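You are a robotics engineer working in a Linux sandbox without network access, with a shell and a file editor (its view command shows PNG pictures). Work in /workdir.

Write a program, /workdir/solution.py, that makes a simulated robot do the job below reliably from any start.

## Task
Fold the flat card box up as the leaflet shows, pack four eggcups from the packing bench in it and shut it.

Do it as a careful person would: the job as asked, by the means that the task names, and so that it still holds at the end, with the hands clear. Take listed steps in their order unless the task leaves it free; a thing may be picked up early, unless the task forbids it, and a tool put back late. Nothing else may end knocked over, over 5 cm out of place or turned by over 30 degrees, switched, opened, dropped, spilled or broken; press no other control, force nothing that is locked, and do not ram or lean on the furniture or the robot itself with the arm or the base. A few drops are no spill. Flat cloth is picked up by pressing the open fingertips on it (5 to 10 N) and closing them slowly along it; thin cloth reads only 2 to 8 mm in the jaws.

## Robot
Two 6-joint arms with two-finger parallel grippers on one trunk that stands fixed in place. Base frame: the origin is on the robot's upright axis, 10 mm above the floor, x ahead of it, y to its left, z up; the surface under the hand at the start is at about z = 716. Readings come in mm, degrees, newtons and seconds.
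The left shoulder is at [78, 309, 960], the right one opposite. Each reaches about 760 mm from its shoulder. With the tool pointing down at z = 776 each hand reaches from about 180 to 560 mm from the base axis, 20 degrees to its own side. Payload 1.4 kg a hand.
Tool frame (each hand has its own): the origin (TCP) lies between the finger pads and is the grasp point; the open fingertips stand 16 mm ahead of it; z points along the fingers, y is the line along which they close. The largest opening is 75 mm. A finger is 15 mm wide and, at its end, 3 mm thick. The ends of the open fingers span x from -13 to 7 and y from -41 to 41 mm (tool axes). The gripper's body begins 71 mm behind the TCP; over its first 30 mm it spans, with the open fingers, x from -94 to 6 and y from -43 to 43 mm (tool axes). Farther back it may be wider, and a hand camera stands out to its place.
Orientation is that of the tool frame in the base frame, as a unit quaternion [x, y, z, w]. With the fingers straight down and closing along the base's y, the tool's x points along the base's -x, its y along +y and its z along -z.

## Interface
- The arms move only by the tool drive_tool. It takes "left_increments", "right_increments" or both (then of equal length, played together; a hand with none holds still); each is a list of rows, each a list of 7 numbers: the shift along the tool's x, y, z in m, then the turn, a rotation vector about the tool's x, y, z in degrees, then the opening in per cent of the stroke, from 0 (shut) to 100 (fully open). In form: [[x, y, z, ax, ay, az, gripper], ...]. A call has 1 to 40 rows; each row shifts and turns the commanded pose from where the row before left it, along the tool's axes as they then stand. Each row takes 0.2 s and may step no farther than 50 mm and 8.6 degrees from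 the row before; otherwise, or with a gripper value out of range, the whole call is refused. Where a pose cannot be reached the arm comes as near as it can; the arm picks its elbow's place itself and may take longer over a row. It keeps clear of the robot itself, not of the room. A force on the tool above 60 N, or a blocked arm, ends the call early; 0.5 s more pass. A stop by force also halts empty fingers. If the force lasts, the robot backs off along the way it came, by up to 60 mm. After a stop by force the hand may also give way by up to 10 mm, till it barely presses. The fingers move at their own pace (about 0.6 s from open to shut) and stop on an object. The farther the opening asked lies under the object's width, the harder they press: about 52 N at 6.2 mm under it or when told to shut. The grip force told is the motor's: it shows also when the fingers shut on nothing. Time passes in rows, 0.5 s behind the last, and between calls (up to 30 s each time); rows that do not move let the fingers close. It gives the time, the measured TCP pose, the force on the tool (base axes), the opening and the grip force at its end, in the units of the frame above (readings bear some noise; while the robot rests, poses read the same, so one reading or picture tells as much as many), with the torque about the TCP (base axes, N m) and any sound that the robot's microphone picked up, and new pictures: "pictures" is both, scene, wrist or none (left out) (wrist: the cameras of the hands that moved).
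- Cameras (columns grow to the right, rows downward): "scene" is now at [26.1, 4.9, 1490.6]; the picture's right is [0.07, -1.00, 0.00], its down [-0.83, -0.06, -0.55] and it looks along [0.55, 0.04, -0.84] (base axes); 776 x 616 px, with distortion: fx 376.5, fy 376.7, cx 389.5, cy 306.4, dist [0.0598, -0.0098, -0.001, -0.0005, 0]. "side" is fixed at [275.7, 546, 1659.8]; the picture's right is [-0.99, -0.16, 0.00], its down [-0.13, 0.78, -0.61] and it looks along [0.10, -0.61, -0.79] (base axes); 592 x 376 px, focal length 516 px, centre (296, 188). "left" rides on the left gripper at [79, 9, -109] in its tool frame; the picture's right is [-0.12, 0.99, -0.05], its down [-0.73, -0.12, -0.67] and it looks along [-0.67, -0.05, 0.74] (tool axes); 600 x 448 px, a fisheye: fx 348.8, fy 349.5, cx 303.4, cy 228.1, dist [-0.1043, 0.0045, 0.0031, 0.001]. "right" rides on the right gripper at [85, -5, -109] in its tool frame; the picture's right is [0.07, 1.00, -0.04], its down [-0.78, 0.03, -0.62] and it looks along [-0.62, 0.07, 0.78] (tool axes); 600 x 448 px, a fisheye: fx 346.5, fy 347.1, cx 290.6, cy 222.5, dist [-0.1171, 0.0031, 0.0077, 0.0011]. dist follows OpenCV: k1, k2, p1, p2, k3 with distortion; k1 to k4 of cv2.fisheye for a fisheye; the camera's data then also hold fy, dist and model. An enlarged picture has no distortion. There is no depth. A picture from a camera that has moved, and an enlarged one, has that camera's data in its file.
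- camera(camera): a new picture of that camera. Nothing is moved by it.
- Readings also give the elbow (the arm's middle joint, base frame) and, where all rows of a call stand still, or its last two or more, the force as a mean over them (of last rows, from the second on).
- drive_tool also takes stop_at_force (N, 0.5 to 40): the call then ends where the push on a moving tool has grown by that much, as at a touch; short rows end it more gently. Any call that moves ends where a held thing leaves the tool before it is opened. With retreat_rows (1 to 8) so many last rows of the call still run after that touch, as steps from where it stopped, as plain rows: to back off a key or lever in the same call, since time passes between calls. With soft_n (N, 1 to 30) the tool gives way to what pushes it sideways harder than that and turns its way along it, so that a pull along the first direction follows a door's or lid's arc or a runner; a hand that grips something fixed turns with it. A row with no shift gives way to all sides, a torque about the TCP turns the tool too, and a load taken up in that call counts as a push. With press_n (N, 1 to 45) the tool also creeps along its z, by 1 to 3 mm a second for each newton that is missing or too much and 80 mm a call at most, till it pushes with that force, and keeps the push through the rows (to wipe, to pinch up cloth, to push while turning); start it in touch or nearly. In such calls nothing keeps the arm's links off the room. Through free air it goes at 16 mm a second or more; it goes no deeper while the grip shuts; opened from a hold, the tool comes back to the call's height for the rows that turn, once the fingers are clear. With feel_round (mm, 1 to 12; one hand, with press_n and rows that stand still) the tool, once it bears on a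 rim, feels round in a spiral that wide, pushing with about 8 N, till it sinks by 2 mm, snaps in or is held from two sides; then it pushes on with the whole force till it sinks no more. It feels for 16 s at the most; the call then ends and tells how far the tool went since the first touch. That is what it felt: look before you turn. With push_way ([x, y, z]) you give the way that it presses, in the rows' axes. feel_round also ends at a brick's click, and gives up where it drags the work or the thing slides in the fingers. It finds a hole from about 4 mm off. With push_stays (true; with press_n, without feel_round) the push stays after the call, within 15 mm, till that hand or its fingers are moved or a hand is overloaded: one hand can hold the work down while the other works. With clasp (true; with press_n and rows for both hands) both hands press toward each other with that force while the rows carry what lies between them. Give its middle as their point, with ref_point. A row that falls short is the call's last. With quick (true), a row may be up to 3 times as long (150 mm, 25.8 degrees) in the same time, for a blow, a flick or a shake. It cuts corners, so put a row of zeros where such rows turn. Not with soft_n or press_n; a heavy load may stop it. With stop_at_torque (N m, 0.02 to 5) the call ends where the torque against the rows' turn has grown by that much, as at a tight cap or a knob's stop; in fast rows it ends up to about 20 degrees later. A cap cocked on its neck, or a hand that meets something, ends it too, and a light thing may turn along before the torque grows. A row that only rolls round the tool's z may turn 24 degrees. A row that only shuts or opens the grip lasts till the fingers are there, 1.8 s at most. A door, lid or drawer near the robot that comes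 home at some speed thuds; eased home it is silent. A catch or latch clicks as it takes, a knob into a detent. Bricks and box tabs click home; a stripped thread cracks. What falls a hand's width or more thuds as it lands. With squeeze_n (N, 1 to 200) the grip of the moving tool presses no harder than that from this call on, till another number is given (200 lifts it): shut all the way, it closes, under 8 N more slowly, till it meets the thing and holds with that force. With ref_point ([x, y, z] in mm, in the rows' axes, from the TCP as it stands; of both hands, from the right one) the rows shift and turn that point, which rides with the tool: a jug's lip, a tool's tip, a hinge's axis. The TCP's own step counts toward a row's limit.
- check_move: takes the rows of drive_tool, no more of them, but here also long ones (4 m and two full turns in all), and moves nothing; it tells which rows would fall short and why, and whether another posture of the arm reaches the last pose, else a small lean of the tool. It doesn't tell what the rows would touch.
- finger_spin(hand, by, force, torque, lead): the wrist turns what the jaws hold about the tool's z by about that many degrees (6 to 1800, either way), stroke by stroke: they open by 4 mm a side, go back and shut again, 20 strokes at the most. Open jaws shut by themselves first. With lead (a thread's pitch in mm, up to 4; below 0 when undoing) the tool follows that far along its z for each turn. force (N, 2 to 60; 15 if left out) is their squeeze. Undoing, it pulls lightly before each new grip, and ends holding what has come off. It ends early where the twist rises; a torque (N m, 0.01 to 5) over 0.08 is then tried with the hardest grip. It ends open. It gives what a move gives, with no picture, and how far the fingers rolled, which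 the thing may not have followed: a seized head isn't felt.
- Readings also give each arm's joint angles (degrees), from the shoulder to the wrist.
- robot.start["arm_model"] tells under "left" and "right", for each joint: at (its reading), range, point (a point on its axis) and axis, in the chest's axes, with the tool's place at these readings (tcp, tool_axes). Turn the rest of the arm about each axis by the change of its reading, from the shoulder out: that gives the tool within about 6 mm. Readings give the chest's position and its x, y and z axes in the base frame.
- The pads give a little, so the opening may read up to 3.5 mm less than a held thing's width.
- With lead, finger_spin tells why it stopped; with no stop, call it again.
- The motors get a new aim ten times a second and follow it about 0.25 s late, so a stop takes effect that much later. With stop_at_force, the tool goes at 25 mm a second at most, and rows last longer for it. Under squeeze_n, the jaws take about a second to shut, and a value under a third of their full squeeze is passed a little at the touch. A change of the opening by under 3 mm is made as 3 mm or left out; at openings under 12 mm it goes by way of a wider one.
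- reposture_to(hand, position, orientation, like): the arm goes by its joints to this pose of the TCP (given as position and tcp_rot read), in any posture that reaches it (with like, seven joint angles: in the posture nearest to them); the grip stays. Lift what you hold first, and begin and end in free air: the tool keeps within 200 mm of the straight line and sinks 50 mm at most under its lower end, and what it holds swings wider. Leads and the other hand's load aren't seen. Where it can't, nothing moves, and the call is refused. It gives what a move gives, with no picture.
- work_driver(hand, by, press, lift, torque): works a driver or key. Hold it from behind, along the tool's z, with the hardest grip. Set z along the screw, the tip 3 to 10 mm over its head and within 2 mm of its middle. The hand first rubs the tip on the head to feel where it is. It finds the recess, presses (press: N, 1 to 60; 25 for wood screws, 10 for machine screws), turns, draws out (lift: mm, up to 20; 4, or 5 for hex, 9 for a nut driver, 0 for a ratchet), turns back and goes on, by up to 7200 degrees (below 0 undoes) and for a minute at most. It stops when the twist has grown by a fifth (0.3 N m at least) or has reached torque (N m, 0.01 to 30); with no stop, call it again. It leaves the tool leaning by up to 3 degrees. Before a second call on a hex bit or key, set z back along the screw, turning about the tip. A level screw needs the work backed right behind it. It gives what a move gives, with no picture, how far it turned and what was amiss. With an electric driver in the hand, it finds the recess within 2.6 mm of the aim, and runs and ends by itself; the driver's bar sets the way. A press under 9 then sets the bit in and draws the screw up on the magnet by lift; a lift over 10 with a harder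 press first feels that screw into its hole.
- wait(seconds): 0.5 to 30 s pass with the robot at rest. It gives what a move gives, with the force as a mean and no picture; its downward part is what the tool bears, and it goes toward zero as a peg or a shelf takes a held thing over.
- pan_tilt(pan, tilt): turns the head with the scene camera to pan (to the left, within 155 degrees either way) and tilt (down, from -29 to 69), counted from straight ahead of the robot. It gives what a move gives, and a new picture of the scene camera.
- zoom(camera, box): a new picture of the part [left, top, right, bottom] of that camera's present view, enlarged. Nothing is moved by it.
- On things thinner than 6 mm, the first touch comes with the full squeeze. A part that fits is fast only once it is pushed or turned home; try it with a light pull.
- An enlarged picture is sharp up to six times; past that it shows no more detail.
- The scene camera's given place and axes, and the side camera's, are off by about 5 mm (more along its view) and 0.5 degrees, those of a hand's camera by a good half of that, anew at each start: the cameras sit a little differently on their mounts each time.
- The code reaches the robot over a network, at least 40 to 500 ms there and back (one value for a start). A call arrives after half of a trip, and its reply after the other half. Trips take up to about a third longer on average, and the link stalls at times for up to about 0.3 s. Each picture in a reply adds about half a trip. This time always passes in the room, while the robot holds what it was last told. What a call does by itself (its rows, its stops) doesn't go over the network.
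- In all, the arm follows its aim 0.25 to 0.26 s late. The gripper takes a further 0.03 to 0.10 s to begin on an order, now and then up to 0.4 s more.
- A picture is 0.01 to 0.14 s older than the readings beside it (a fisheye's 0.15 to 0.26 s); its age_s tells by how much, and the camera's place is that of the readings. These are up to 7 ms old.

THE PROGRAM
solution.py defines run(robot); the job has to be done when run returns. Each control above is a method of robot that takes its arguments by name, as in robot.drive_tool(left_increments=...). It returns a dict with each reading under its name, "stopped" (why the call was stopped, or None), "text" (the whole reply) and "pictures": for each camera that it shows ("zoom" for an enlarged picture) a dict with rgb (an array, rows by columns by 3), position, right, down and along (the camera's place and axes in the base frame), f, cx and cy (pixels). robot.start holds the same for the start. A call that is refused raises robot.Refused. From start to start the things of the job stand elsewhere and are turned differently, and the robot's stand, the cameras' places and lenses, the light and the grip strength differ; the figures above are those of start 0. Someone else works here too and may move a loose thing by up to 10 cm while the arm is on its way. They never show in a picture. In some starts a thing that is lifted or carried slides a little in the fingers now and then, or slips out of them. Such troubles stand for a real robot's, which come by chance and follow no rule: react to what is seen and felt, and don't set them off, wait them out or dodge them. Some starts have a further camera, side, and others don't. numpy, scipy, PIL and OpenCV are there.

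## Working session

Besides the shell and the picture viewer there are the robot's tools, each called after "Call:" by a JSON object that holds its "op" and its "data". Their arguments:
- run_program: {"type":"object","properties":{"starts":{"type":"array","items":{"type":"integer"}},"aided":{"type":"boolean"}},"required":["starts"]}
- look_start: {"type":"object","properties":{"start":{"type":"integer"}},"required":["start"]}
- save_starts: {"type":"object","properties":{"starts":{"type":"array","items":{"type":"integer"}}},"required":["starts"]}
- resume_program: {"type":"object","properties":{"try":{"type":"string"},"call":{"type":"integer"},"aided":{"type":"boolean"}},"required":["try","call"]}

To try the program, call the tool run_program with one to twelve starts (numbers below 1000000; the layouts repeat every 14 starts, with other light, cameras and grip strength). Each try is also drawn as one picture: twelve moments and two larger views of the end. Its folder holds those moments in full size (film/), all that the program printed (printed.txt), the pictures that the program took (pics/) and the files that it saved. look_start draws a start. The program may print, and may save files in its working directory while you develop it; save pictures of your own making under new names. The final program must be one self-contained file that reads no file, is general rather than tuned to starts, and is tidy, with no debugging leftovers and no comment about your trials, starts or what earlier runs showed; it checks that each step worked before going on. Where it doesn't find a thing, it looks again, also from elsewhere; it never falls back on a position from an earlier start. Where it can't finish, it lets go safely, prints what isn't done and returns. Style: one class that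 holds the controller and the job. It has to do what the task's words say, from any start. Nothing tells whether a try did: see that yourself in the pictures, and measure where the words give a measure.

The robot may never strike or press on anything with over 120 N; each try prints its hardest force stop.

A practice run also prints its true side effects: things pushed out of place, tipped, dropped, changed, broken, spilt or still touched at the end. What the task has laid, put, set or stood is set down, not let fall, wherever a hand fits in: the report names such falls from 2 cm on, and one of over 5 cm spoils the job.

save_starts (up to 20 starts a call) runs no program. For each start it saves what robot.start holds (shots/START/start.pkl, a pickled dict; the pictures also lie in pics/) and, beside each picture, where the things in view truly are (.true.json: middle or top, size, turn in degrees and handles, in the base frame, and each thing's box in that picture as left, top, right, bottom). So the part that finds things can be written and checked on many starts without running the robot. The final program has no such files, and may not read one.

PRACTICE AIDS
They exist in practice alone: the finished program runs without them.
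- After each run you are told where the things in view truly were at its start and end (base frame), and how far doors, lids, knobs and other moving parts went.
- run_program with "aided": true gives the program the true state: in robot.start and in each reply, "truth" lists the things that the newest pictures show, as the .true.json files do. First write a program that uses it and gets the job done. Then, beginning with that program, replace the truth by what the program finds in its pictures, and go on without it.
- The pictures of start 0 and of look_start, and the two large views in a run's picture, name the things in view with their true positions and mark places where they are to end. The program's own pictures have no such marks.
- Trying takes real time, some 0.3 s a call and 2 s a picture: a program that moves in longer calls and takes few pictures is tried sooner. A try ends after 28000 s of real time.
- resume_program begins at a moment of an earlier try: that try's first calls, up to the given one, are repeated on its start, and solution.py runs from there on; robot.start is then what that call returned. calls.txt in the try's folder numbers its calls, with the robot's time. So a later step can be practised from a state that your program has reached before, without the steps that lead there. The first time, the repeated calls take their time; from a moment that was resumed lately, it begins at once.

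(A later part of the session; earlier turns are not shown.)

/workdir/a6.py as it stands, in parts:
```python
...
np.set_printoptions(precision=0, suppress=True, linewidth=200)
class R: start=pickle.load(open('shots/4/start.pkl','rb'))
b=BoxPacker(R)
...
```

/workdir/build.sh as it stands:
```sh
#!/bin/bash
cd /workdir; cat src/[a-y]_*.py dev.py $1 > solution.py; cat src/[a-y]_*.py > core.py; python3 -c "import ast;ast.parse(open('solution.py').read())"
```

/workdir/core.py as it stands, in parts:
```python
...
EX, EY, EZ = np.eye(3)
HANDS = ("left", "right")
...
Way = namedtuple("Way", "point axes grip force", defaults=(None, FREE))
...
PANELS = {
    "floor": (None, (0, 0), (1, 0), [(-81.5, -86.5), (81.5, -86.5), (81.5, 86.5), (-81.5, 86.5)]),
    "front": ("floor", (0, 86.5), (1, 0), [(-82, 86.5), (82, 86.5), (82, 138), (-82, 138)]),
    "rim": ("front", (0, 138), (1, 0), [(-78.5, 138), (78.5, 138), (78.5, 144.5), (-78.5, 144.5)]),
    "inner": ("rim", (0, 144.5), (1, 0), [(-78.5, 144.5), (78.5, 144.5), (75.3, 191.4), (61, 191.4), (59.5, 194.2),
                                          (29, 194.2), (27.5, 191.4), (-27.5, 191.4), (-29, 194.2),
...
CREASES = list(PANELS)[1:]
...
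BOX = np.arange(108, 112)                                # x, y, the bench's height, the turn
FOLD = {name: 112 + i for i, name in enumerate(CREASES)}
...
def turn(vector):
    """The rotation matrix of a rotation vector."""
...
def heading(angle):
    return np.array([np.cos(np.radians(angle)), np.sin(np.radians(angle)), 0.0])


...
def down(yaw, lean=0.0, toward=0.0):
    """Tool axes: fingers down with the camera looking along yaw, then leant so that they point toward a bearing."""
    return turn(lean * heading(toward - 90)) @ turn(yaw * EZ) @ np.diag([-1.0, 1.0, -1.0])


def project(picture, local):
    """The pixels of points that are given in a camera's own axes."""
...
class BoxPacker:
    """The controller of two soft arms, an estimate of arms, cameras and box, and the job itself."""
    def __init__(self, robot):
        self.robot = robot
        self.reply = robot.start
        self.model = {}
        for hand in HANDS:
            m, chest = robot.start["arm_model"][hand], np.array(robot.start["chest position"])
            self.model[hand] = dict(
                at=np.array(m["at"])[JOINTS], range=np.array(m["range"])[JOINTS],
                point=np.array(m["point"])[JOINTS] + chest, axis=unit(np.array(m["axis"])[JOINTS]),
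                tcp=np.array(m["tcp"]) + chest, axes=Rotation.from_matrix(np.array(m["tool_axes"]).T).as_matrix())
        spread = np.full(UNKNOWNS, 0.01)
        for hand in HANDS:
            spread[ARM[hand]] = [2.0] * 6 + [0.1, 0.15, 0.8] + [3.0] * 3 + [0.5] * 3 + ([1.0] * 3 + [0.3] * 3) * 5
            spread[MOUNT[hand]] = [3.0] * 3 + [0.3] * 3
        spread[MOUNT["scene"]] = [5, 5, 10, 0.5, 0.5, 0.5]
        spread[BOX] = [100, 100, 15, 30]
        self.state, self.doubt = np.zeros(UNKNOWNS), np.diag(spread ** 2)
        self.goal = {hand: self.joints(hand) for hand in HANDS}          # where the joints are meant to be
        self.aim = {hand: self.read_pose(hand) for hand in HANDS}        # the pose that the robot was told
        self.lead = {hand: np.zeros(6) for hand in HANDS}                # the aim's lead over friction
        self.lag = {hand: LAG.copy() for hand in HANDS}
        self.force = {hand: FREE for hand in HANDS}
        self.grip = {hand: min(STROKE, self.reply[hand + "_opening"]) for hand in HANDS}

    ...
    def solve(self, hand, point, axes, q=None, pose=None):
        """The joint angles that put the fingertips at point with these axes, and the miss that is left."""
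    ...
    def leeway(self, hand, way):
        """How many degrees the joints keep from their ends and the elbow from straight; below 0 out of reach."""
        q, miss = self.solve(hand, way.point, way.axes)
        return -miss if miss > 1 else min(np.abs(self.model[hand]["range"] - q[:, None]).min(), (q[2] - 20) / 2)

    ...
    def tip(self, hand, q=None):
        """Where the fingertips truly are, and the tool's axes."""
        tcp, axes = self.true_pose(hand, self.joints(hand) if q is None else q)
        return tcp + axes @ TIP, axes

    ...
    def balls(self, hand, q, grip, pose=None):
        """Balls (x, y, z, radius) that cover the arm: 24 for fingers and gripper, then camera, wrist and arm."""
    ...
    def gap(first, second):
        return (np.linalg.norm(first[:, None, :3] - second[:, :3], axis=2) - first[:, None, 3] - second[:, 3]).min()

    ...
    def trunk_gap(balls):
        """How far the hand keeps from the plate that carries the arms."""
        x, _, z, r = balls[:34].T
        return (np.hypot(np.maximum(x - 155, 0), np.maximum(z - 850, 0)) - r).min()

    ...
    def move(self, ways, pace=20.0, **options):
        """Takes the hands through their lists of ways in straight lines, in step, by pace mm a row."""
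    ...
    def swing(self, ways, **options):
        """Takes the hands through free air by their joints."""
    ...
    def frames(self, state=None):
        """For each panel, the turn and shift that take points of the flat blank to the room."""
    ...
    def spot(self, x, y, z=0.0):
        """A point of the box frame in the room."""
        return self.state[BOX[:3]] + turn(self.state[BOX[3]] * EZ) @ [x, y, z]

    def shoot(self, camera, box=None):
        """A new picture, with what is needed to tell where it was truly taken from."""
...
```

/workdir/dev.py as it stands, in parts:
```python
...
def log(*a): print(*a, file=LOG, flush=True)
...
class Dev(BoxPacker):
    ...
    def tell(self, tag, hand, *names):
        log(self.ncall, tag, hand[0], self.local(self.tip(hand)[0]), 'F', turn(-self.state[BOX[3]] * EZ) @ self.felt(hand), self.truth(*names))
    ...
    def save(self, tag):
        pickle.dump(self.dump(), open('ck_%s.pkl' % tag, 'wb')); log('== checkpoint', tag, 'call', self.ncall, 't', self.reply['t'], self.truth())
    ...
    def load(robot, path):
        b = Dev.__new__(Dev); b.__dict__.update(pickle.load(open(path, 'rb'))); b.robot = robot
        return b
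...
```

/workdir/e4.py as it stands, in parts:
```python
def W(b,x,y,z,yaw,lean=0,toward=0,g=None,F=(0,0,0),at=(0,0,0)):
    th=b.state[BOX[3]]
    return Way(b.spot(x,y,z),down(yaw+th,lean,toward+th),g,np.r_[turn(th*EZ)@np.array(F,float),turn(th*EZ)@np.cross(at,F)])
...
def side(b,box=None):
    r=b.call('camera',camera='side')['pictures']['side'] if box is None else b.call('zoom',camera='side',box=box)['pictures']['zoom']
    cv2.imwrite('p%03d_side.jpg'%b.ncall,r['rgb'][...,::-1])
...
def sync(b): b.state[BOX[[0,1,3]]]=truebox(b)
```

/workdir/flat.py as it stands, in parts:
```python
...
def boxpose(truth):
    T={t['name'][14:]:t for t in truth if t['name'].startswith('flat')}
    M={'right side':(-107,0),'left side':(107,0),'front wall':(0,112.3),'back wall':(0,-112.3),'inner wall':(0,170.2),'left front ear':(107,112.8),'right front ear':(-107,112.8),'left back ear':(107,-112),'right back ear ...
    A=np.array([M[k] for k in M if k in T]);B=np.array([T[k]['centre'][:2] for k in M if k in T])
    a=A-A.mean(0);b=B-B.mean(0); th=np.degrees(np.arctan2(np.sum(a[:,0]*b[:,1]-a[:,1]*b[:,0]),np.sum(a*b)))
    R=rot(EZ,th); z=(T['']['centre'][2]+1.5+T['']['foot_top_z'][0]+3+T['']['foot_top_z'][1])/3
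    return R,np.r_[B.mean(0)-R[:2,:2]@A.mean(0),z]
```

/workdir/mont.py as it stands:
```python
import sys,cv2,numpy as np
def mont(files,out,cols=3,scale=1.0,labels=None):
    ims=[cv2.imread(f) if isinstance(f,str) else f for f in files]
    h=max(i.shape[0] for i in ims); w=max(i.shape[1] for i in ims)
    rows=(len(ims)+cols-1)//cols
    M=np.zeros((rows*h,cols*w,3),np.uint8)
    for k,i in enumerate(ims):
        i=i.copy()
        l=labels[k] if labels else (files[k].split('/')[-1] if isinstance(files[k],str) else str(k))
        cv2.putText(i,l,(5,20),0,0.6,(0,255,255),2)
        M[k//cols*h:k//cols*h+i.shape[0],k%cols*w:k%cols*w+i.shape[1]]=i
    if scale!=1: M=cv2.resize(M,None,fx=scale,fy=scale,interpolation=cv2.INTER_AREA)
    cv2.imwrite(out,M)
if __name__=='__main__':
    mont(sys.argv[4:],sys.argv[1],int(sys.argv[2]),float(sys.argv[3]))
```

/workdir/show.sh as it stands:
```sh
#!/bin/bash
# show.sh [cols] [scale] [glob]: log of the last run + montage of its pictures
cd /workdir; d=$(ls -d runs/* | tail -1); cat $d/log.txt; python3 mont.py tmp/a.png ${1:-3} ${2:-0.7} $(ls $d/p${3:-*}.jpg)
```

```bash
cd /workdir && cat > e5.py <<'E'
def main(robot):
    b=Dev.load(robot,'/workdir/runs/013_start4/ck_a.pkl'); b.shoot('right'); sync(b)
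    A=lambda: b.T['far side']['now']
    L=lambda z,**k: W(b,-50,30,z,-70,35,-60,0,**k)
    R=lambda x,z,lean=0,F=(0,0,0): W(b,x,-10,z,-90,lean,180,0,F)
    b.move({'right':[R(140,60)]})
    b.move({'left':[L(60),L(20),L(3),L(3,F=(0,0,-8)),L(3,F=(0,0,-30))]},8); sync(b)
    b.move({'right':[R(140,8),R(130,8,10)]},8)
    def P(a,f,r=38,off=5):
        c,s=np.cos(np.radians(a)),np.sin(np.radians(a)); return R(81.5+r*c+off*s,r*s-off*c,10,(-f*s,0,f*c))
    def servo(a,f):
        for i in range(3):
            b.move({'right':[P(a,f)]},4); t=turn(b.state[BOX[3]]*EZ)@[-np.sin(np.radians(a)),0,np.cos(np.radians(a))]
            e=(P(a,f).point-b.tip('right')[0])@t
            if abs(e)<2: break
            f=np.clip(f+.15*e,0,15)
        b.tell('a %d f %.1f'%(a,f),'right','far side'); sync(b); return f
    f=1
    for a in (30,45,60,75): f=servo(a,f)
    for a in (90,105,120,135,150,165,180,190):
        b.move({'right':[P(t,f*(t-a+60)/60) for t in range(a-60,a+1,10)]},4); f=servo(a,f)
        b.move({'right':[P(t,f*max(0,t-a+60)/60) for t in range(a-10,max(20,a//2-15),-10)]},4); b.tell('   back','right','far side'); sync(b)
        b.move({'right':[P(t,0) for t in range(max(20,a//2-15),a-59,10)]},4)
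    side(b,[150,80,420,260])
E
./build.sh "e4.py e5.py"
```

```text
(no output)
```

Call:
{"op": "resume_program", "data": {"try": "013_start4", "call": 47, "aided": true}}

```text
start 4: the program ran to its end; ended at 196 s after 60 calls; force stops 0; side effects: cup box is still touched; cup box left side is still touched; picture: runs/017_start4/film.png
truly, at the start (base frame, mm): flat card box middle [351.0, -161.0, 718.0], turned 171.0 degrees; eggcup middle [532.0, 34.0, 735.0], turned -174.0 degrees; flat card box inside top [351.0, -163.0, 720.0], turned 171.0 degrees; eggcup middle [316.0, 134.0, 735.0], turned 69.0 degrees; eggcup middle [448.0, 103.0, 735.0], turned 138.0 degrees; eggcup middle [262.0, 31.0, 735.0], turned -32.0 degrees; flat card box right side middle [245.0, -144.0, 718.0], turned to -0.0 degrees (shut 90.0, open 0.0); flat card box inner wall middle [377.0, 7.0, 718.0], turned to -0.0 degrees (shut 90.0, open 0.0); flat card box wall top middle [373.0, -22.0, 718.0], turned to -0.0 degrees (shut 90.0, open 0.0); flat card box right back ear middle [228.0, -255.0, 718.0], turned to 0.0 degrees (shut 90.0, open 0.0); flat card box back wall middle [334.0, -272.0, 718.0], turned to -0.0 degrees (shut 90.0, open 0.0); flat card box right front ear middle [263.0, -33.0, 718.0], turned to -0.0 degrees (shut 90.0, open 0.0); flat card box front wall middle [369.0, -50.0, 718.0], turned to -0.0 degrees (shut 90.0, open 0.0); flat card box left side middle [457.0, -178.0, 718.0], turned to -0.0 degrees (shut 90.0, open 0.0); flat card box left back ear middle [440.0, -288.0, 718.0], turned to 0.0 degrees (shut 90.0, open 0.0); flat card box left front ear middle [474.0, -66.0, 718.0], turned to -0.0 degrees (shut 90.0, open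 0.0)
truly, at the end (base frame, mm): flat card box middle [342.0, -183.0, 718.0], turned 170.0 degrees; eggcup middle [532.0, 34.0, 735.0], turned -174.0 degrees; flat card box inside top [342.0, -184.0, 720.0], turned 170.0 degrees; eggcup middle [316.0, 134.0, 735.0], turned 69.0 degrees; eggcup middle [448.0, 103.0, 735.0], turned 138.0 degrees; eggcup middle [262.0, 31.0, 735.0], turned -32.0 degrees; flat card box left side middle [413.0, -196.0, 742.0], turned to 112.2 degrees (shut 90.0, open 0.0); flat card box right side middle [237.0, -163.0, 718.0], turned to 0.0 degrees (shut 90.0, open 0.0); flat card box right front ear middle [257.0, -53.0, 718.0], turned to 0.0 degrees (shut 90.0, open 0.0); flat card box front wall middle [362.0, -72.0, 718.0], turned to 0.0 degrees (shut 90.0, open 0.0); flat card box left back ear middle [412.0, -301.0, 749.0], turned to -42.9 degrees (shut 90.0, open 0.0); flat card box wall top middle [368.0, -44.0, 718.0], turned to -0.0 degrees (shut 90.0, open 0.0); flat card box left front ear middle [450.0, -96.0, 749.0], turned to -42.9 degrees (shut 90.0, open 0.0); flat card box back wall middle [322.0, -293.0, 718.0], turned to 0.0 degrees (shut 90.0, open 0.0); flat card box inner wall middle [373.0, -16.0, 718.0], turned to -0.0 degrees (shut 90.0, open 0.0); flat card box right back ear middle [217.0, -273.0, 718.0], turned to 0.1 degrees (shut 90.0, open 0.0)
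truly, parts that move: flat card box right side turns from 90 (shut) to 0 (open) degrees: -0 at the start, -0 to -0 on the way, 0 at the end; flat card box inner wall turns from 90 (shut) to 0 (open) degrees: -0 at the start, -0 to -0 on the way, -0 at the end; flat card box wall top turns from 90 (shut) to 0 (open) degrees: -0 at the start, -0 to -0 on the way, -0 at the end; flat card box right back ear turns from 90 (shut) to 0 (open) degrees: 0 at the start, 0 to 0.1 on the way, 0.1 at the end; flat card box back wall turns from 90 (shut) to 0 (open) degrees: -0 at the start, -0 to -0 on the way, 0 at the end; flat card box right front ear turns from 90 (shut) to 0 (open) degrees: -0 at the start, -0 to -0 on the way, 0 at the end; flat card box front wall turns from 90 (shut) to 0 (open) degrees: -0 at the start, -0 to 0.1 on the way, 0 at the end; flat card box left side turns from 90 (shut) to 0 (open) degrees: -0 at the start, -0 to 160.8 on the way, 112.2 at the end
```

```bash
cd /workdir && ./show.sh 2 0.9 '*side' 2>&1
```

```text
54 a 30 f 2.5 r [124.   -7.3  15.6] F [-2.1 -0.1  1.1] T[343 -181 718 -10 t0] FS=34
56 a 45 f 3.0 r [115.9  -7.5  24.9] F [-3.   0.   0.5] T[343 -181 718 -10 t0] FS=48
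59 a 60 f 4.0 r [105.8  -7.   32. ] F [-3.8 -0.2  1.3] T[343 -182 718 -10 t0] FS=61
60 a 75 f 4.0 r [94.9 -7.2 36.3] F [-3.9 -0.1 -0. ] T[343 -182 718 -10 t0] FS=74
64 a 90 f 2.1 r [82.3 -8.2 38.6] F [-2.3  0.1 -0.9] T[343 -182 718 -10 t0] FS=89
65    back r [116.7  -9.3  24.4] F [-0.1 -0.1 -0. ] T[343 -182 718 -10 t0] FS=49
70 a 105 f 3.3 r [ 80.2 -10.   34.2] F [-3.7 -0.1  0.3] T[343 -182 718 -10 t0] FS=92
71    back r [114.  -10.4  25.2] F [-0.  -0.3  1.7] T[343 -182 718 -10 t0] FS=53
76 a 120 f 5.4 r [ 68.1 -10.2  33.1] F [-5.1 -0.  -1.1] T[342 -182 718 -10 t0] FS=112
77    back r [109.5 -10.1  27.9] F [ 0.4 -0.4  2. ] T[342 -182 718 -10 t0] FS=60
80 a 135 f 5.4 r [ 58.4 -10.3  27.8] F [-4.2  0.3 -4.2] T[342 -182 718 -10 t0] FS=132
81    back r [108.2 -10.3  30.6] F [ 0.1 -0.1 -0.3] T[342 -182 718 -10 t0] FS=71
86 a 150 f 7.0 r [ 55.3 -10.9  24.9] F [-4.   1.1 -8. ] T[342 -182 718 -10 t0] FS=138
87    back r [98.8 -9.6 35.7] F [ 0.2 -0.6  2. ] T[342 -182 718 -10 t0] FS=79
92 a 165 f 10.8 r [ 52.5 -11.1  20.8] F [ -3.3   2.  -14.3] T[342 -182 718 -10 t0] FS=145
93    back r [96.5 -9.7 36.8] F [ 0.3 -0.3  0.8] T[342 -183 718 -10 t0] FS=85
98 a 180 f 15.0 r [ 49.9 -10.7  12.6] F [ -0.7   2.2 -19.6] T[342 -183 718 -10 t0] FS=160
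99    back r [94.3 -9.4 39.8] F [ 0.3 -0.2  0.3] T[342 -183 718 -10 t0] FS=92
104 a 190 f 15.0 r [ 50.4 -10.6  11.9] F [  2.3   2.8 -21.8] T[342 -183 718 -10 t0] FS=161
105    back r [ 85.9 -10.4  40.2] F [ 0.1 -0.5  1. ] T[342 -183 718 -10 t0] FS=95
```

```bash
cd /workdir
cat >> e4.py <<'E'
def mv(b,ways,*a,**k):
    for i in range(3):
        try: return b.move(ways,*a,**k)
        except RuntimeError as e:
            if 'held thing' not in str(e): raise
            ways={h:w[-1:] for h,w in ways.items()}
def cs(a): return np.cos(np.radians(a)),np.sin(np.radians(a))
def best(b,hand,f,opts):
    s=[min(b.leeway(hand,w) for w in f(o)) for o in opts]; log('   leeway',np.array(s)); return opts[int(np.argmax(s))]
def lift(b,hand,name,org,out,wid,top=45,N=25,sq=16):
    u=heading(out); o=np.array([*org,0.]); xi=wid-64
    def J(yaw,xi,zi,xo,zo,F=0,k=1,g=None):
        c=o+u*(xi+xo)/2+EZ*(zi+zo)/2
        return W(b,*c,yaw,np.degrees(np.arctan2(zo-zi,xo-xi)),out,75 if g is None else g,(0,0,-F),(u*(xi-xo)+EZ*(zi-zo))/2*k)
    arc=lambda yaw,a: J(yaw,xi,3,wid*cs(a)[0],wid*cs(a)[1],N,.9,0)
    yaw=best(b,hand,lambda y:[arc(y,0),arc(y,top)],[out+90,out-90])
    b.swing({hand:J(yaw,xi,80,xi+75,80)})
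    b.move({hand:[J(yaw,xi,20,xi+75,17)]})
    b.move({hand:[J(yaw,xi,3,xi+75,0),J(yaw,xi,3,xi+75,0,6,.3),J(yaw,xi,3,xi+75,0,N,.6),J(yaw,xi,3,xi+75,0,N,.6)]},6)
    b.move({hand:[J(yaw,xi,3,wid,0,N,.6,0)]*8},2,squeeze_n=sq); b.tell('lift %s g %.1f'%(name,b.reply[hand+'_opening']),hand,name)
    mv(b,{hand:[arc(yaw,a) for a in np.linspace(0,top,9)[1:]]},20); b.tell('  g %.1f'%(b.reply[hand+'_opening']),hand,name)
    p,R=b.tip(hand,b.goal[hand]); f=b.force[hand]; d=R[:,1]*np.sign(R[2,1])*(75-58)/2
    b.move({hand:[Way(p+d,R,75,f/2)]*3+[Way(p+d+10*EZ,R,75),J(yaw,xi,70,xi+75,70)]},squeeze_n=200,pictures='wrist'); sync(b); b.tell('  rest',hand,name)
    return yaw
def fold(b,hand,name,org,out,wid,yaw,top=180,k=4.,N=20):
    u=heading(out); o=np.array([*org,0.]); r=wid-12
    def P(a,f,N=0):
        c,s=cs(a); t=-u*s+EZ*c; off=4*s if a>90 else 4
        q=o+(u*c+EZ*s)*r+EZ*1.5-t*(off+1.5) if a>=90 else o+u*(wid*c+6)+EZ*max(2,wid*s-12)
        return W(b,*q,yaw,0,0,0,t*f-N*EZ)
    a0=b.T[name]['now']; w=P(a0,0)
    b.move({hand:[w._replace(point=w.point+8*heading(out+b.state[BOX[3]])+z*EZ) for z in (60,20,0)]})
    f=lambda a: k*(.45*a+8)/r
    b.move({hand:[P(a,f(a)) for a in np.arange(a0,top,6)]+[P(top,f(top),n) for n in (0,N/2,N,N)]}); b.tell('fold',hand,name)
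    b.move({hand:[P(a,k*max(0,a-.55*top)/r) for a in np.arange(top,60,-5)]}); b.tell('  rest',hand,name); sync(b)
    w=P(65,0); b.move({hand:[w._replace(point=w.point+50*EZ)]})
E
cat > e5.py <<'E'
def main(robot):
    b=Dev.load(robot,'/workdir/runs/013_start4/ck_a.pkl'); b.shoot('right'); sync(b)
    L=lambda z,**k: W(b,0,-20,z,-55,35,-55,0,**k)
    b.move({'right':[W(b,100,-230,80,-90)]})
    b.move({'left':[L(60),L(20),L(3),L(3,F=(0,0,-8)),L(3,F=(0,0,-25))]},8); sync(b)
    for name,org,out,wid in (('far wing',(77,-230),0,41.6),('near wing',(-77,-230),180,41.6),('flap',(0,-299),-90,40)):
        for i in range(3):
            yaw=lift(b,'right',name,org,out,wid,55)
            if b.T[name]['now']>15: break
        fold(b,'right',name,org,out,wid,yaw,180,3.5)
        side(b,[150,130,450,340])
    b.save('b')
E
./build.sh "e4.py e5.py"
```

```text
(no output)
```

Call:
{"op": "resume_program", "data": {"try": "013_start4", "call": 47, "aided": true}}

```text
start 4: the program ran to its end; ended at 135 s after 22 calls; force stops 0; side effects: cup box is still touched; picture: runs/018_start4/film.png
truly, at the start (base frame, mm): flat card box middle [351.0, -161.0, 718.0], turned 171.0 degrees; eggcup middle [532.0, 34.0, 735.0], turned -174.0 degrees; flat card box inside top [351.0, -163.0, 720.0], turned 171.0 degrees; eggcup middle [316.0, 134.0, 735.0], turned 69.0 degrees; eggcup middle [448.0, 103.0, 735.0], turned 138.0 degrees; eggcup middle [262.0, 31.0, 735.0], turned -32.0 degrees; flat card box right side middle [245.0, -144.0, 718.0], turned to -0.0 degrees (shut 90.0, open 0.0); flat card box inner wall middle [377.0, 7.0, 718.0], turned to -0.0 degrees (shut 90.0, open 0.0); flat card box wall top middle [373.0, -22.0, 718.0], turned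 to -0.0 degrees (shut 90.0, open 0.0); flat card box right back ear middle [228.0, -255.0, 718.0], turned to 0.0 degrees (shut 90.0, open 0.0); flat card box back wall middle [334.0, -272.0, 718.0], turned to -0.0 degrees (shut 90.0, open 0.0); flat card box right front ear middle [263.0, -33.0, 718.0], turned to -0.0 degrees (shut 90.0, open 0.0); flat card box front wall middle [369.0, -50.0, 718.0], turned to -0.0 degrees (shut 90.0, open 0.0); flat card box left side middle [457.0, -178.0, 718.0], turned to -0.0 degrees (shut 90.0, open 0.0); flat card box left back ear middle [440.0, -288.0, 718.0], turned to 0.0 degrees (shut 90.0, open 0.0); flat card box left front ear middle [474.0, -66.0, 718.0], turned to -0.0 degrees (shut 90.0, open 0.0)
truly, at the end (base frame, mm): flat card box middle [336.0, -182.0, 718.0], turned 155.0 degrees; eggcup middle [532.0, 34.0, 735.0], turned -174.0 degrees; flat card box inside top [336.0, -183.0, 720.0], turned 155.0 degrees; eggcup middle [316.0, 134.0, 735.0], turned 69.0 degrees; eggcup middle [448.0, 103.0, 735.0], turned 138.0 degrees; eggcup middle [262.0, 31.0, 735.0], turned -32.0 degrees; flat card box back wall middle [289.0, -283.0, 718.0], turned to 0.0 degrees (shut 90.0, open 0.0); flat card box right side middle [239.0, -136.0, 718.0], turned to 0.0 degrees (shut 90.0, open 0.0); flat card box left side middle [431.0, -226.0, 729.0], turned to 26.0 degrees (shut 90.0, open 0.0); flat card box lid middle [244.0, -380.0, 718.0], turned to -0.0 degrees (shut 90.0, open 0.0); flat card box front wall middle [384.0, -80.0, 718.0], turned to 0.0 degrees (shut 90.0, open 0.0); flat card box left lid wing middle [328.0, -423.0, 727.0], turned to 28.0 degrees (shut 90.0, open 0.0); flat card box lid flap middle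 [201.0, -473.0, 718.0], turned to 0.0 degrees (shut 90.0, open 0.0); flat card box right back ear middle [192.0, -238.0, 718.0], turned to 0.1 degrees (shut 90.0, open 0.0); flat card box left back ear middle [384.0, -327.0, 729.0], turned to 0.0 degrees (shut 90.0, open 0.0); flat card box right lid wing middle [155.0, -343.0, 718.0], turned to 0.1 degrees (shut 90.0, open 0.0)
truly, parts that move: flat card box right side turns from 90 (shut) to 0 (open) degrees: -0 at the start, -0 to -0 on the way, 0 at the end; flat card box inner wall turns from 90 (shut) to 0 (open) degrees: -0 at the start, -0 to -0 on the way, -0 at the end; flat card box wall top turns from 90 (shut) to 0 (open) degrees: -0 at the start, -0 to -0 on the way, -0 at the end; flat card box right back ear turns from 90 (shut) to 0 (open) degrees: 0 at the start, 0 to 0.1 on the way, 0.1 at the end; flat card box back wall turns from 90 (shut) to 0 (open) degrees: -0 at the start, -0 to -0 on the way, 0 at the end; flat card box right front ear turns from 90 (shut) to 0 (open) degrees: -0 at the start, -0 to -0 on the way, 0 at the end; flat card box front wall turns from 90 (shut) to 0 (open) degrees: -0 at the start, -0 to 0.1 on the way, 0 at the end; flat card box left side turns from 90 (shut) to 0 (open) degrees: -0 at the start, -0 to 26 on the way, 26 at the end
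```

```bash
cd /workdir && ./show.sh 2 0.9 '*side' 2>&1
```

```text
   leeway [20.5 26.5]
55 lift far wing g 64.7 r [  88.6 -232.6    0.5] F [  1.6  -0.4 -22.1] T[342 -179 718 -9 t0] FW=0
56   g 11.1 r [  57.1 -230.8    3.7] F [ -1.4   0.3 -15. ] T[342 -179 718 -9 t0] FW=6
57   rest r [  89.6 -228.8   71.4] F [ 0.  -0.3 -0.2] T[342 -179 718 -9 t0] FW=6
   leeway [20.4 27.4]
61 lift far wing g 64.9 r [  89.2 -232.2    0.6] F [  1.6  -0.5 -21.9] T[343 -180 718 -9 t0] FW=6
62   g 44.5 r [  78.5 -234.7   13. ] F [ -5.8  -0.7 -12.9] T[342 -180 718 -10 t0] FW=50
63   rest r [ 102.1 -224.9   72.3] F [ 0.   0.1 -1.9] T[341 -180 718 -12 t0] FW=27
65 fold r [  57.  -250.2   -2.3] F [ -0.4   1.3 -28.3] T[335 -179 718 -25 t0] FW=14
66   rest r [ 102.6 -230.6   26.9] F [0.2 0.2 0.1] T[335 -179 718 -25 t0] FW=28
   leeway [1.9 1. ]
   !! gap 113 trunk -11
   >> 69 stops so far: 1
   >> 69 stopped in row 7 (right hand): the arm was blocked (arm near the robot's body); the commanded pose is now the measured one
Traceback (most recent call last):
  File "solution.py", line 497, in lift
    b.swing({hand:J(yaw,xi,80,xi+75,80)})
    ~~~~~~~^^^^^^^^^^^^^^^^^^^^^^^^^^^^^^
  File "solution.py", line 347, in swing
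    self.play({hand: [(self.goal[hand] + t * (q - self.goal[hand]),
    ~~~~~~~~~^^^^^^^^^^^^^^^^^^^^^^^^^^^^^^^^^^^^^^^^^^^^^^^^^^^^^^
  File "solution.py", line 460, in play
    BoxPacker.play(self, tracks, **o)
    ~~~~~~~~~~~~~~^^^^^^^^^^^^^^^^^^^
  File "solution.py", line 310, in play
    raise RuntimeError(f"a move was cut short: {trouble}")
RuntimeError: a move was cut short: stopped in row 7 (right hand): the arm was blocked (arm near the robot's body); the commanded pose is now the measured one
```

```bash
cd /workdir && cat > a7.py <<'E'
from core import *
import pickle,json
ims=[]
for s in range(14):
    st=pickle.load(open(f'shots/{s}/start.pkl','rb')); p=st['pictures']['scene']; T=json.load(open(f'shots/{s}/pics/000_scene.true.json'))
    T=T if isinstance(T,list) else T['things']; z=T[0]['foot_top_z'][0]
    k=3.2; X,Y=np.meshgrid(np.arange(950,100,-k),np.arange(700,-850,-k),indexing='ij')
    A=np.array([p['right'],p['down'],p['along']]).T
    u=project(p,(np.stack([X,Y,0*X+z],-1)-p['position'])@A).astype(np.float32)
    im=cv2.remap(p['rgb'][...,::-1].copy(),u[...,0],u[...,1],cv2.INTER_LINEAR)
    im=(255*(im/255.)**.7).astype(np.uint8)
    q=lambda x,y:(int((700-y)/k),int((950-x)/k))
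    for x in range(200,901,200):
        for y in range(-800,601,200): cv2.drawMarker(im,q(x,y),(0,255,255) if (x,y)==(400,0) else (255,255,255),0,5)
    for y in (300,-300): cv2.circle(im,q(60,y),int(490/k),(255,200,0),1)
    cv2.putText(im,str(s),(3,20),0,.7,(0,255,255),2); ims.append(im)
ims.append(0*ims[0])
cv2.imwrite('tmp/a.png',np.vstack([np.hstack(ims[i:i+3]) for i in range(0,15,3)]))
E
python3 a7.py
```

```text
(no output)
```

View /workdir/tmp/a.png

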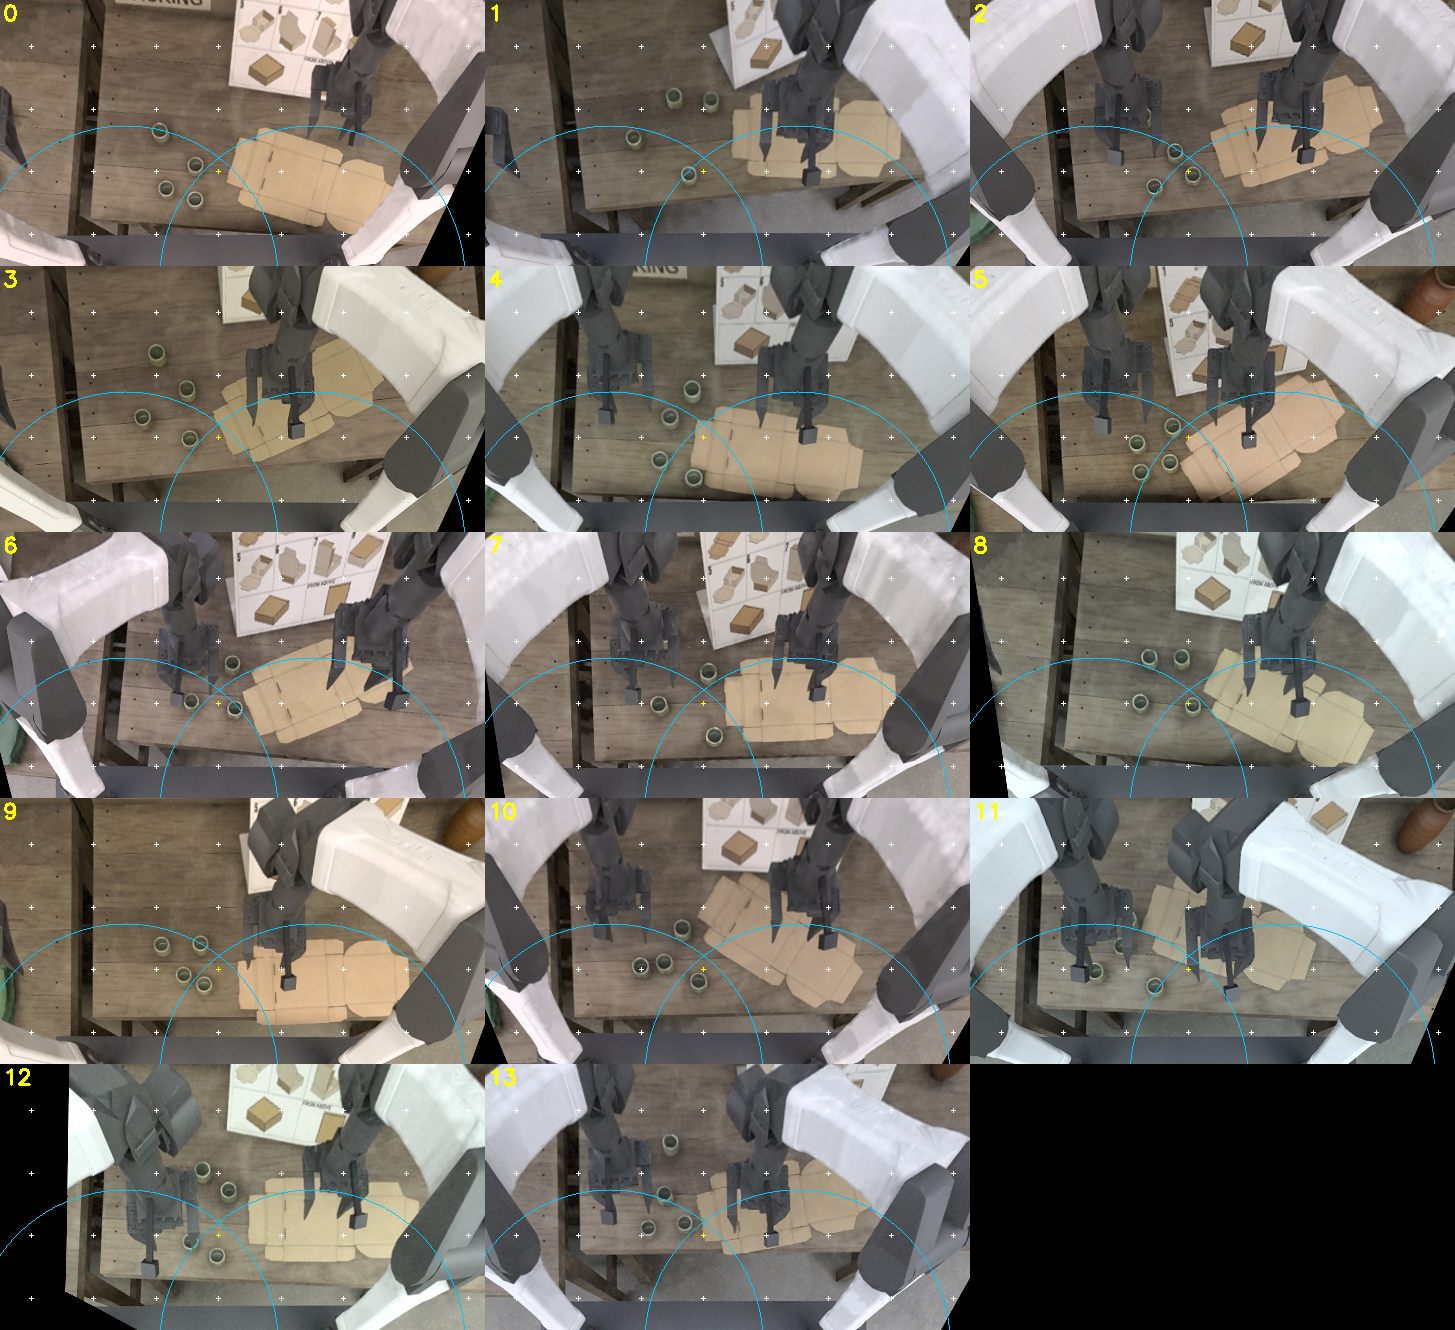

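```bash
cd /workdir && cat > opt.py <<'E'
from core import *
import pickle,itertools
np.set_printoptions(precision=0, suppress=True, linewidth=200)
class R: start=pickle.load(open('shots/4/start.pkl','rb'))
b=BoxPacker(R)
def setbox(x,y=0,th=0,**f):
    b.state[:]=0; b.state[BOX]=[x,y,724,th]
    for k,v in f.items():
        for n in CREASES:
            if n.replace(' ','_').endswith(k): b.state[FOLD[n]]=v
def cloud(skip=()):
    P=[]
    for n,(A,t) in b.frames().items():
        if n in skip: continue
        o=np.array(PANELS[n][3],float); c=o.mean(0)
        for s in (1,.6,.25):
            for p,q in zip(o,np.roll(o,1,0)):
                for u in np.linspace(0,1,2+int(s*np.linalg.norm(p-q)/10))[1:]: P.append(A@[*(c+s*(p+u*(q-p)-c)),1.5]+t)
    return np.c_[P,np.full(len(P),1.5)]
def ik(hand,p,A,q=None):
    Rb=turn(b.state[BOX[3]]*EZ)
    q,miss=b.solve(hand,b.spot(*p),Rb@A,q,b.chain)
    return q,(-miss if miss>1 else min(np.abs(b.model[hand]['range']-q[:,None]).min(),(q[2]-20)/2))
BODY=np.array([i for i in range(49) if i not in (0,1,2,9,10,11)])
def rate(hand,p,A,g,C,other=None):
    q,l=ik(hand,p,A)
    if l<0: return np.array([l,0,0,0,0]),None
    B=b.balls(hand,q,g); S=B[BODY]
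    return np.array([l,(S[:,2]-S[:,3]).min()-724,b.gap(S,C),b.trunk_gap(B),99 if other is None else b.gap(B,other)]),B
def search(title,opts,cases,top=4):
    """cases: list of (setup dict, function(opt)->[(hand,p,A,g)...] where the last ones are checked against the first)"""
    out={o:np.full(5,99.) for o in opts}
    for x in (440,370):
        for folds,f in cases:
            setbox(x,**folds); C=cloud(); cache={}
            for o in list(out):
                other=None
                for w in f(o):
                    key=pickle.dumps(w)
                    if key not in cache: cache[key]=rate(*w,C)
                    r,B=cache[key]; r=r.copy()
                    if B is not None and other is not None: r[4]=b.gap(B,other)
                    out[o]=np.minimum(out[o],r); other=B
                if out[o][0]<2 or out[o][1:].min()<-8: del out[o]
    sc=lambda r: min(r[0]*1.2,r[1]+4,r[2]+6,r[3]/2,r[4]/2)+.01*r[0]
    print(title)
    for o in sorted(out,key=lambda o:-sc(out[o]))[:top]: print('  ',o,out[o])
cs=lambda a:(np.cos(np.radians(a)),np.sin(np.radians(a)))
def liftway(hand,org,out,wid,flip,tilt,along,a):
    u=heading(out); xi=wid-68; xo,zo=wid*cs(a)[0],wid*cs(a)[1]
    A=turn(np.degrees(np.arctan2(zo-3,xo-xi))*heading(out-90))@down(out+90*flip,tilt,out+90*flip)
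    return hand,np.array([*org,0])+heading(out+90)*along+u*(xi+xo)/2+EZ*(zo+3)/2,A,75
E
cat > o1.py <<'E'
from opt import *
import time; t=time.time()
for n,org,out,wid,f in (('far_side',(81.5,0),0,50,{}),('near_side',(-81.5,0),180,50,{'far_side':92}),('inner',(0,144.5),90,48,dict(side=90,ear=90)),
    ('far_wing',(77,-225),0,41.6,dict(side=90,ear=90,front=90,rim=90,inner=90)),('near_wing',(-77,-225),180,41.6,dict(side=90,ear=90,front=90,rim=90,inner=90,far_wing=95)),('flap',(0,-299),-90,40,dict(side=90,ear=90,front=90,rim=90,inner=90,wing=95))):
    search(n,list(itertools.product(HANDS,(1,-1),(-15,0,10,20,30),(0,))),[(dict(f,**{n:a}),lambda o,a=a:[liftway(o[0],org,out,wid,*o[1:],a)]) for a in (0,50)])
print(time.time()-t)
E
python3 o1.py
```

```text
far_side
   ('right', 1, 30, 0) [ 7. 19. 17. 99. 99.]
   ('left', -1, 30, 0) [ 7. 19. 17. 99. 99.]
near_side
   ('right', -1, 30, 0) [23. 19. 17. 47. 99.]
   ('left', 1, 30, 0) [23. 19. 17. 47. 99.]
   ('right', -1, 20, 0) [12. 18. 18. 48. 99.]
   ('left', 1, 20, 0) [12. 18. 18. 48. 99.]
inner
   ('left', -1, 20, 0) [32. 19. -3. 63. 99.]
far_wing
   ('right', 1, 30, 0) [25. 23. 20. 99. 99.]
   ('right', 1, 20, 0) [25. 22. 19. 99. 99.]
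   ('right', 1, 10, 0) [23. 20. 17. 99. 99.]
   ('right', -1, 0, 0) [23. 17. 16. 99. 99.]
near_wing
   ('right', -1, 30, 0) [24. 23. 20. 60. 99.]
   ('right', -1, 20, 0) [23. 22. 19. 61. 99.]
   ('right', -1, 10, 0) [22. 20. 17. 61. 99.]
   ('right', 1, 0, 0) [20. 17. 16. 62. 99.]
flap
   ('right', 1, 20, 0) [38. 22. 20. 63. 99.]
   ('right', 1, 30, 0) [27. 23. 21. 48. 99.]
   ('right', 1, 10, 0) [40. 21. 14. 82. 99.]
   ('right', 1, 0, 0) [32. 18.  3. 99. 99.]
1.4551842212677002
```

```bash
cd /workdir && cat > o2.py <<'E'
from opt import *
import time; t=time.time()
def lean(az,l,tw,dy): return down(tw+dy,l,tw)
DONE=dict(side=90,ear=90,front=90,rim=90,inner=90)
for n,org,out,wid,hp,f in (('far_side',(81.5,-15),0,50,(-20,40),{}),('near_side',(-81.5,-15),180,50,(20,40),{'far_side':92}),
    ('far_wing',(77,-215),0,41.6,(-20,-165),DONE),('near_wing',(-77,-215),180,41.6,(20,-165),dict(DONE,far_wing=95)),('flap',(0,-299),-90,40,(0,-160),dict(DONE,wing=95))):
    u=heading(out); o3=np.array([*org,0])
    cases=[(dict(f,**{n:a}),lambda o,p=p:[('left',np.array([*hp,3]),down(o[1]+o[2],o[0],o[1]),0),('right',p,down(o[4]+o[5],o[3],o[4]),0)]) for a,p in ((25,o3+u*(wid+8)+3*EZ),(170,o3-u*(wid-12)+10*EZ))]
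    search(n,list(itertools.product((25,35),(-45,-70,-95),(-50,0,50),(15,25,35),(45,70,95),(-50,0,50))),cases,6)
print(time.time()-t)
E
python3 o2.py
```

```text
far_side
   (35, -70, -50, 35, 70, 0) [15. 27. 10. 88. 34.]
   (35, -70, -50, 35, 45, 0) [22. 27. 11. 88. 30.]
   (25, -45, 50, 35, 45, -50) [22. 27.  7. 47. 36.]
   (35, -45, 50, 35, 45, -50) [22. 27.  7. 36. 53.]
   (35, -70, -50, 35, 45, -50) [22. 27.  7. 88. 36.]
   (35, -70, 50, 35, 45, -50) [22. 27.  7. 66. 39.]
near_side
   (35, -70, 50, 35, 95, 0) [33. 27. 11. 24. 32.]
   (35, -95, 50, 35, 95, 0) [28. 27. 11. 24. 36.]
   (25, -95, 50, 35, 95, 0) [25. 28. 11. 24. 23.]
   (35, -95, 50, 25, 95, 0) [28. 27. 11. 22. 23.]
   (25, -70, 50, 35, 95, 0) [33. 28. 11. 24. 21.]
   (35, -45, 50, 35, 95, 0) [33. 27. 11. 24. 18.]
far_wing
   (25, -70, -50, 25, 70, -50) [16. 28. 18. 94. 38.]
   (25, -95, -50, 25, 70, -50) [16. 28. 18. 95. 41.]
   (25, -70, -50, 35, 70, -50) [19. 27. 13. 94. 43.]
   (25, -45, 50, 35, 70, -50) [18. 27. 13. 47. 42.]
   (25, -95, -50, 35, 70, -50) [17. 27. 13. 95. 52.]
   (35, -45, -50, 35, 70, -50) [20. 27. 12. 87. 43.]
near_wing
   (35, -70, 50, 35, 95, 0) [14. 27.  5. 37. 29.]
   (35, -45, 50, 35, 95, 0) [20. 27. 14. 37. 15.]
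   (35, -70, 50, 25, 95, 0) [14. 27.  5. 35. 14.]
   (35, -45, 50, 35, 70, 0) [ 8. 27. 14. 13. 17.]
   (35, -70, 50, 35, 70, 0) [ 8. 27.  5. 13. 31.]
   (35, -70, 50, 25, 70, 0) [13. 27.  5. 18. 12.]
flap
   (35, -45, -50, 35, 70, -50) [24. 27. 20. 86. 58.]
   (35, -45, -50, 35, 45, -50) [24. 27. 22. 56. 46.]
   (35, -45, -50, 35, 95, -50) [24. 27. 16. 99. 55.]
   (35, -45, -50, 25, 70, -50) [24. 27. 16. 91. 44.]
   (25, -70, -50, 25, 70, -50) [16. 28. 16. 91. 42.]
   (25, -70, -50, 35, 45, -50) [16. 27. 22. 56. 46.]
4.838764905929565
```

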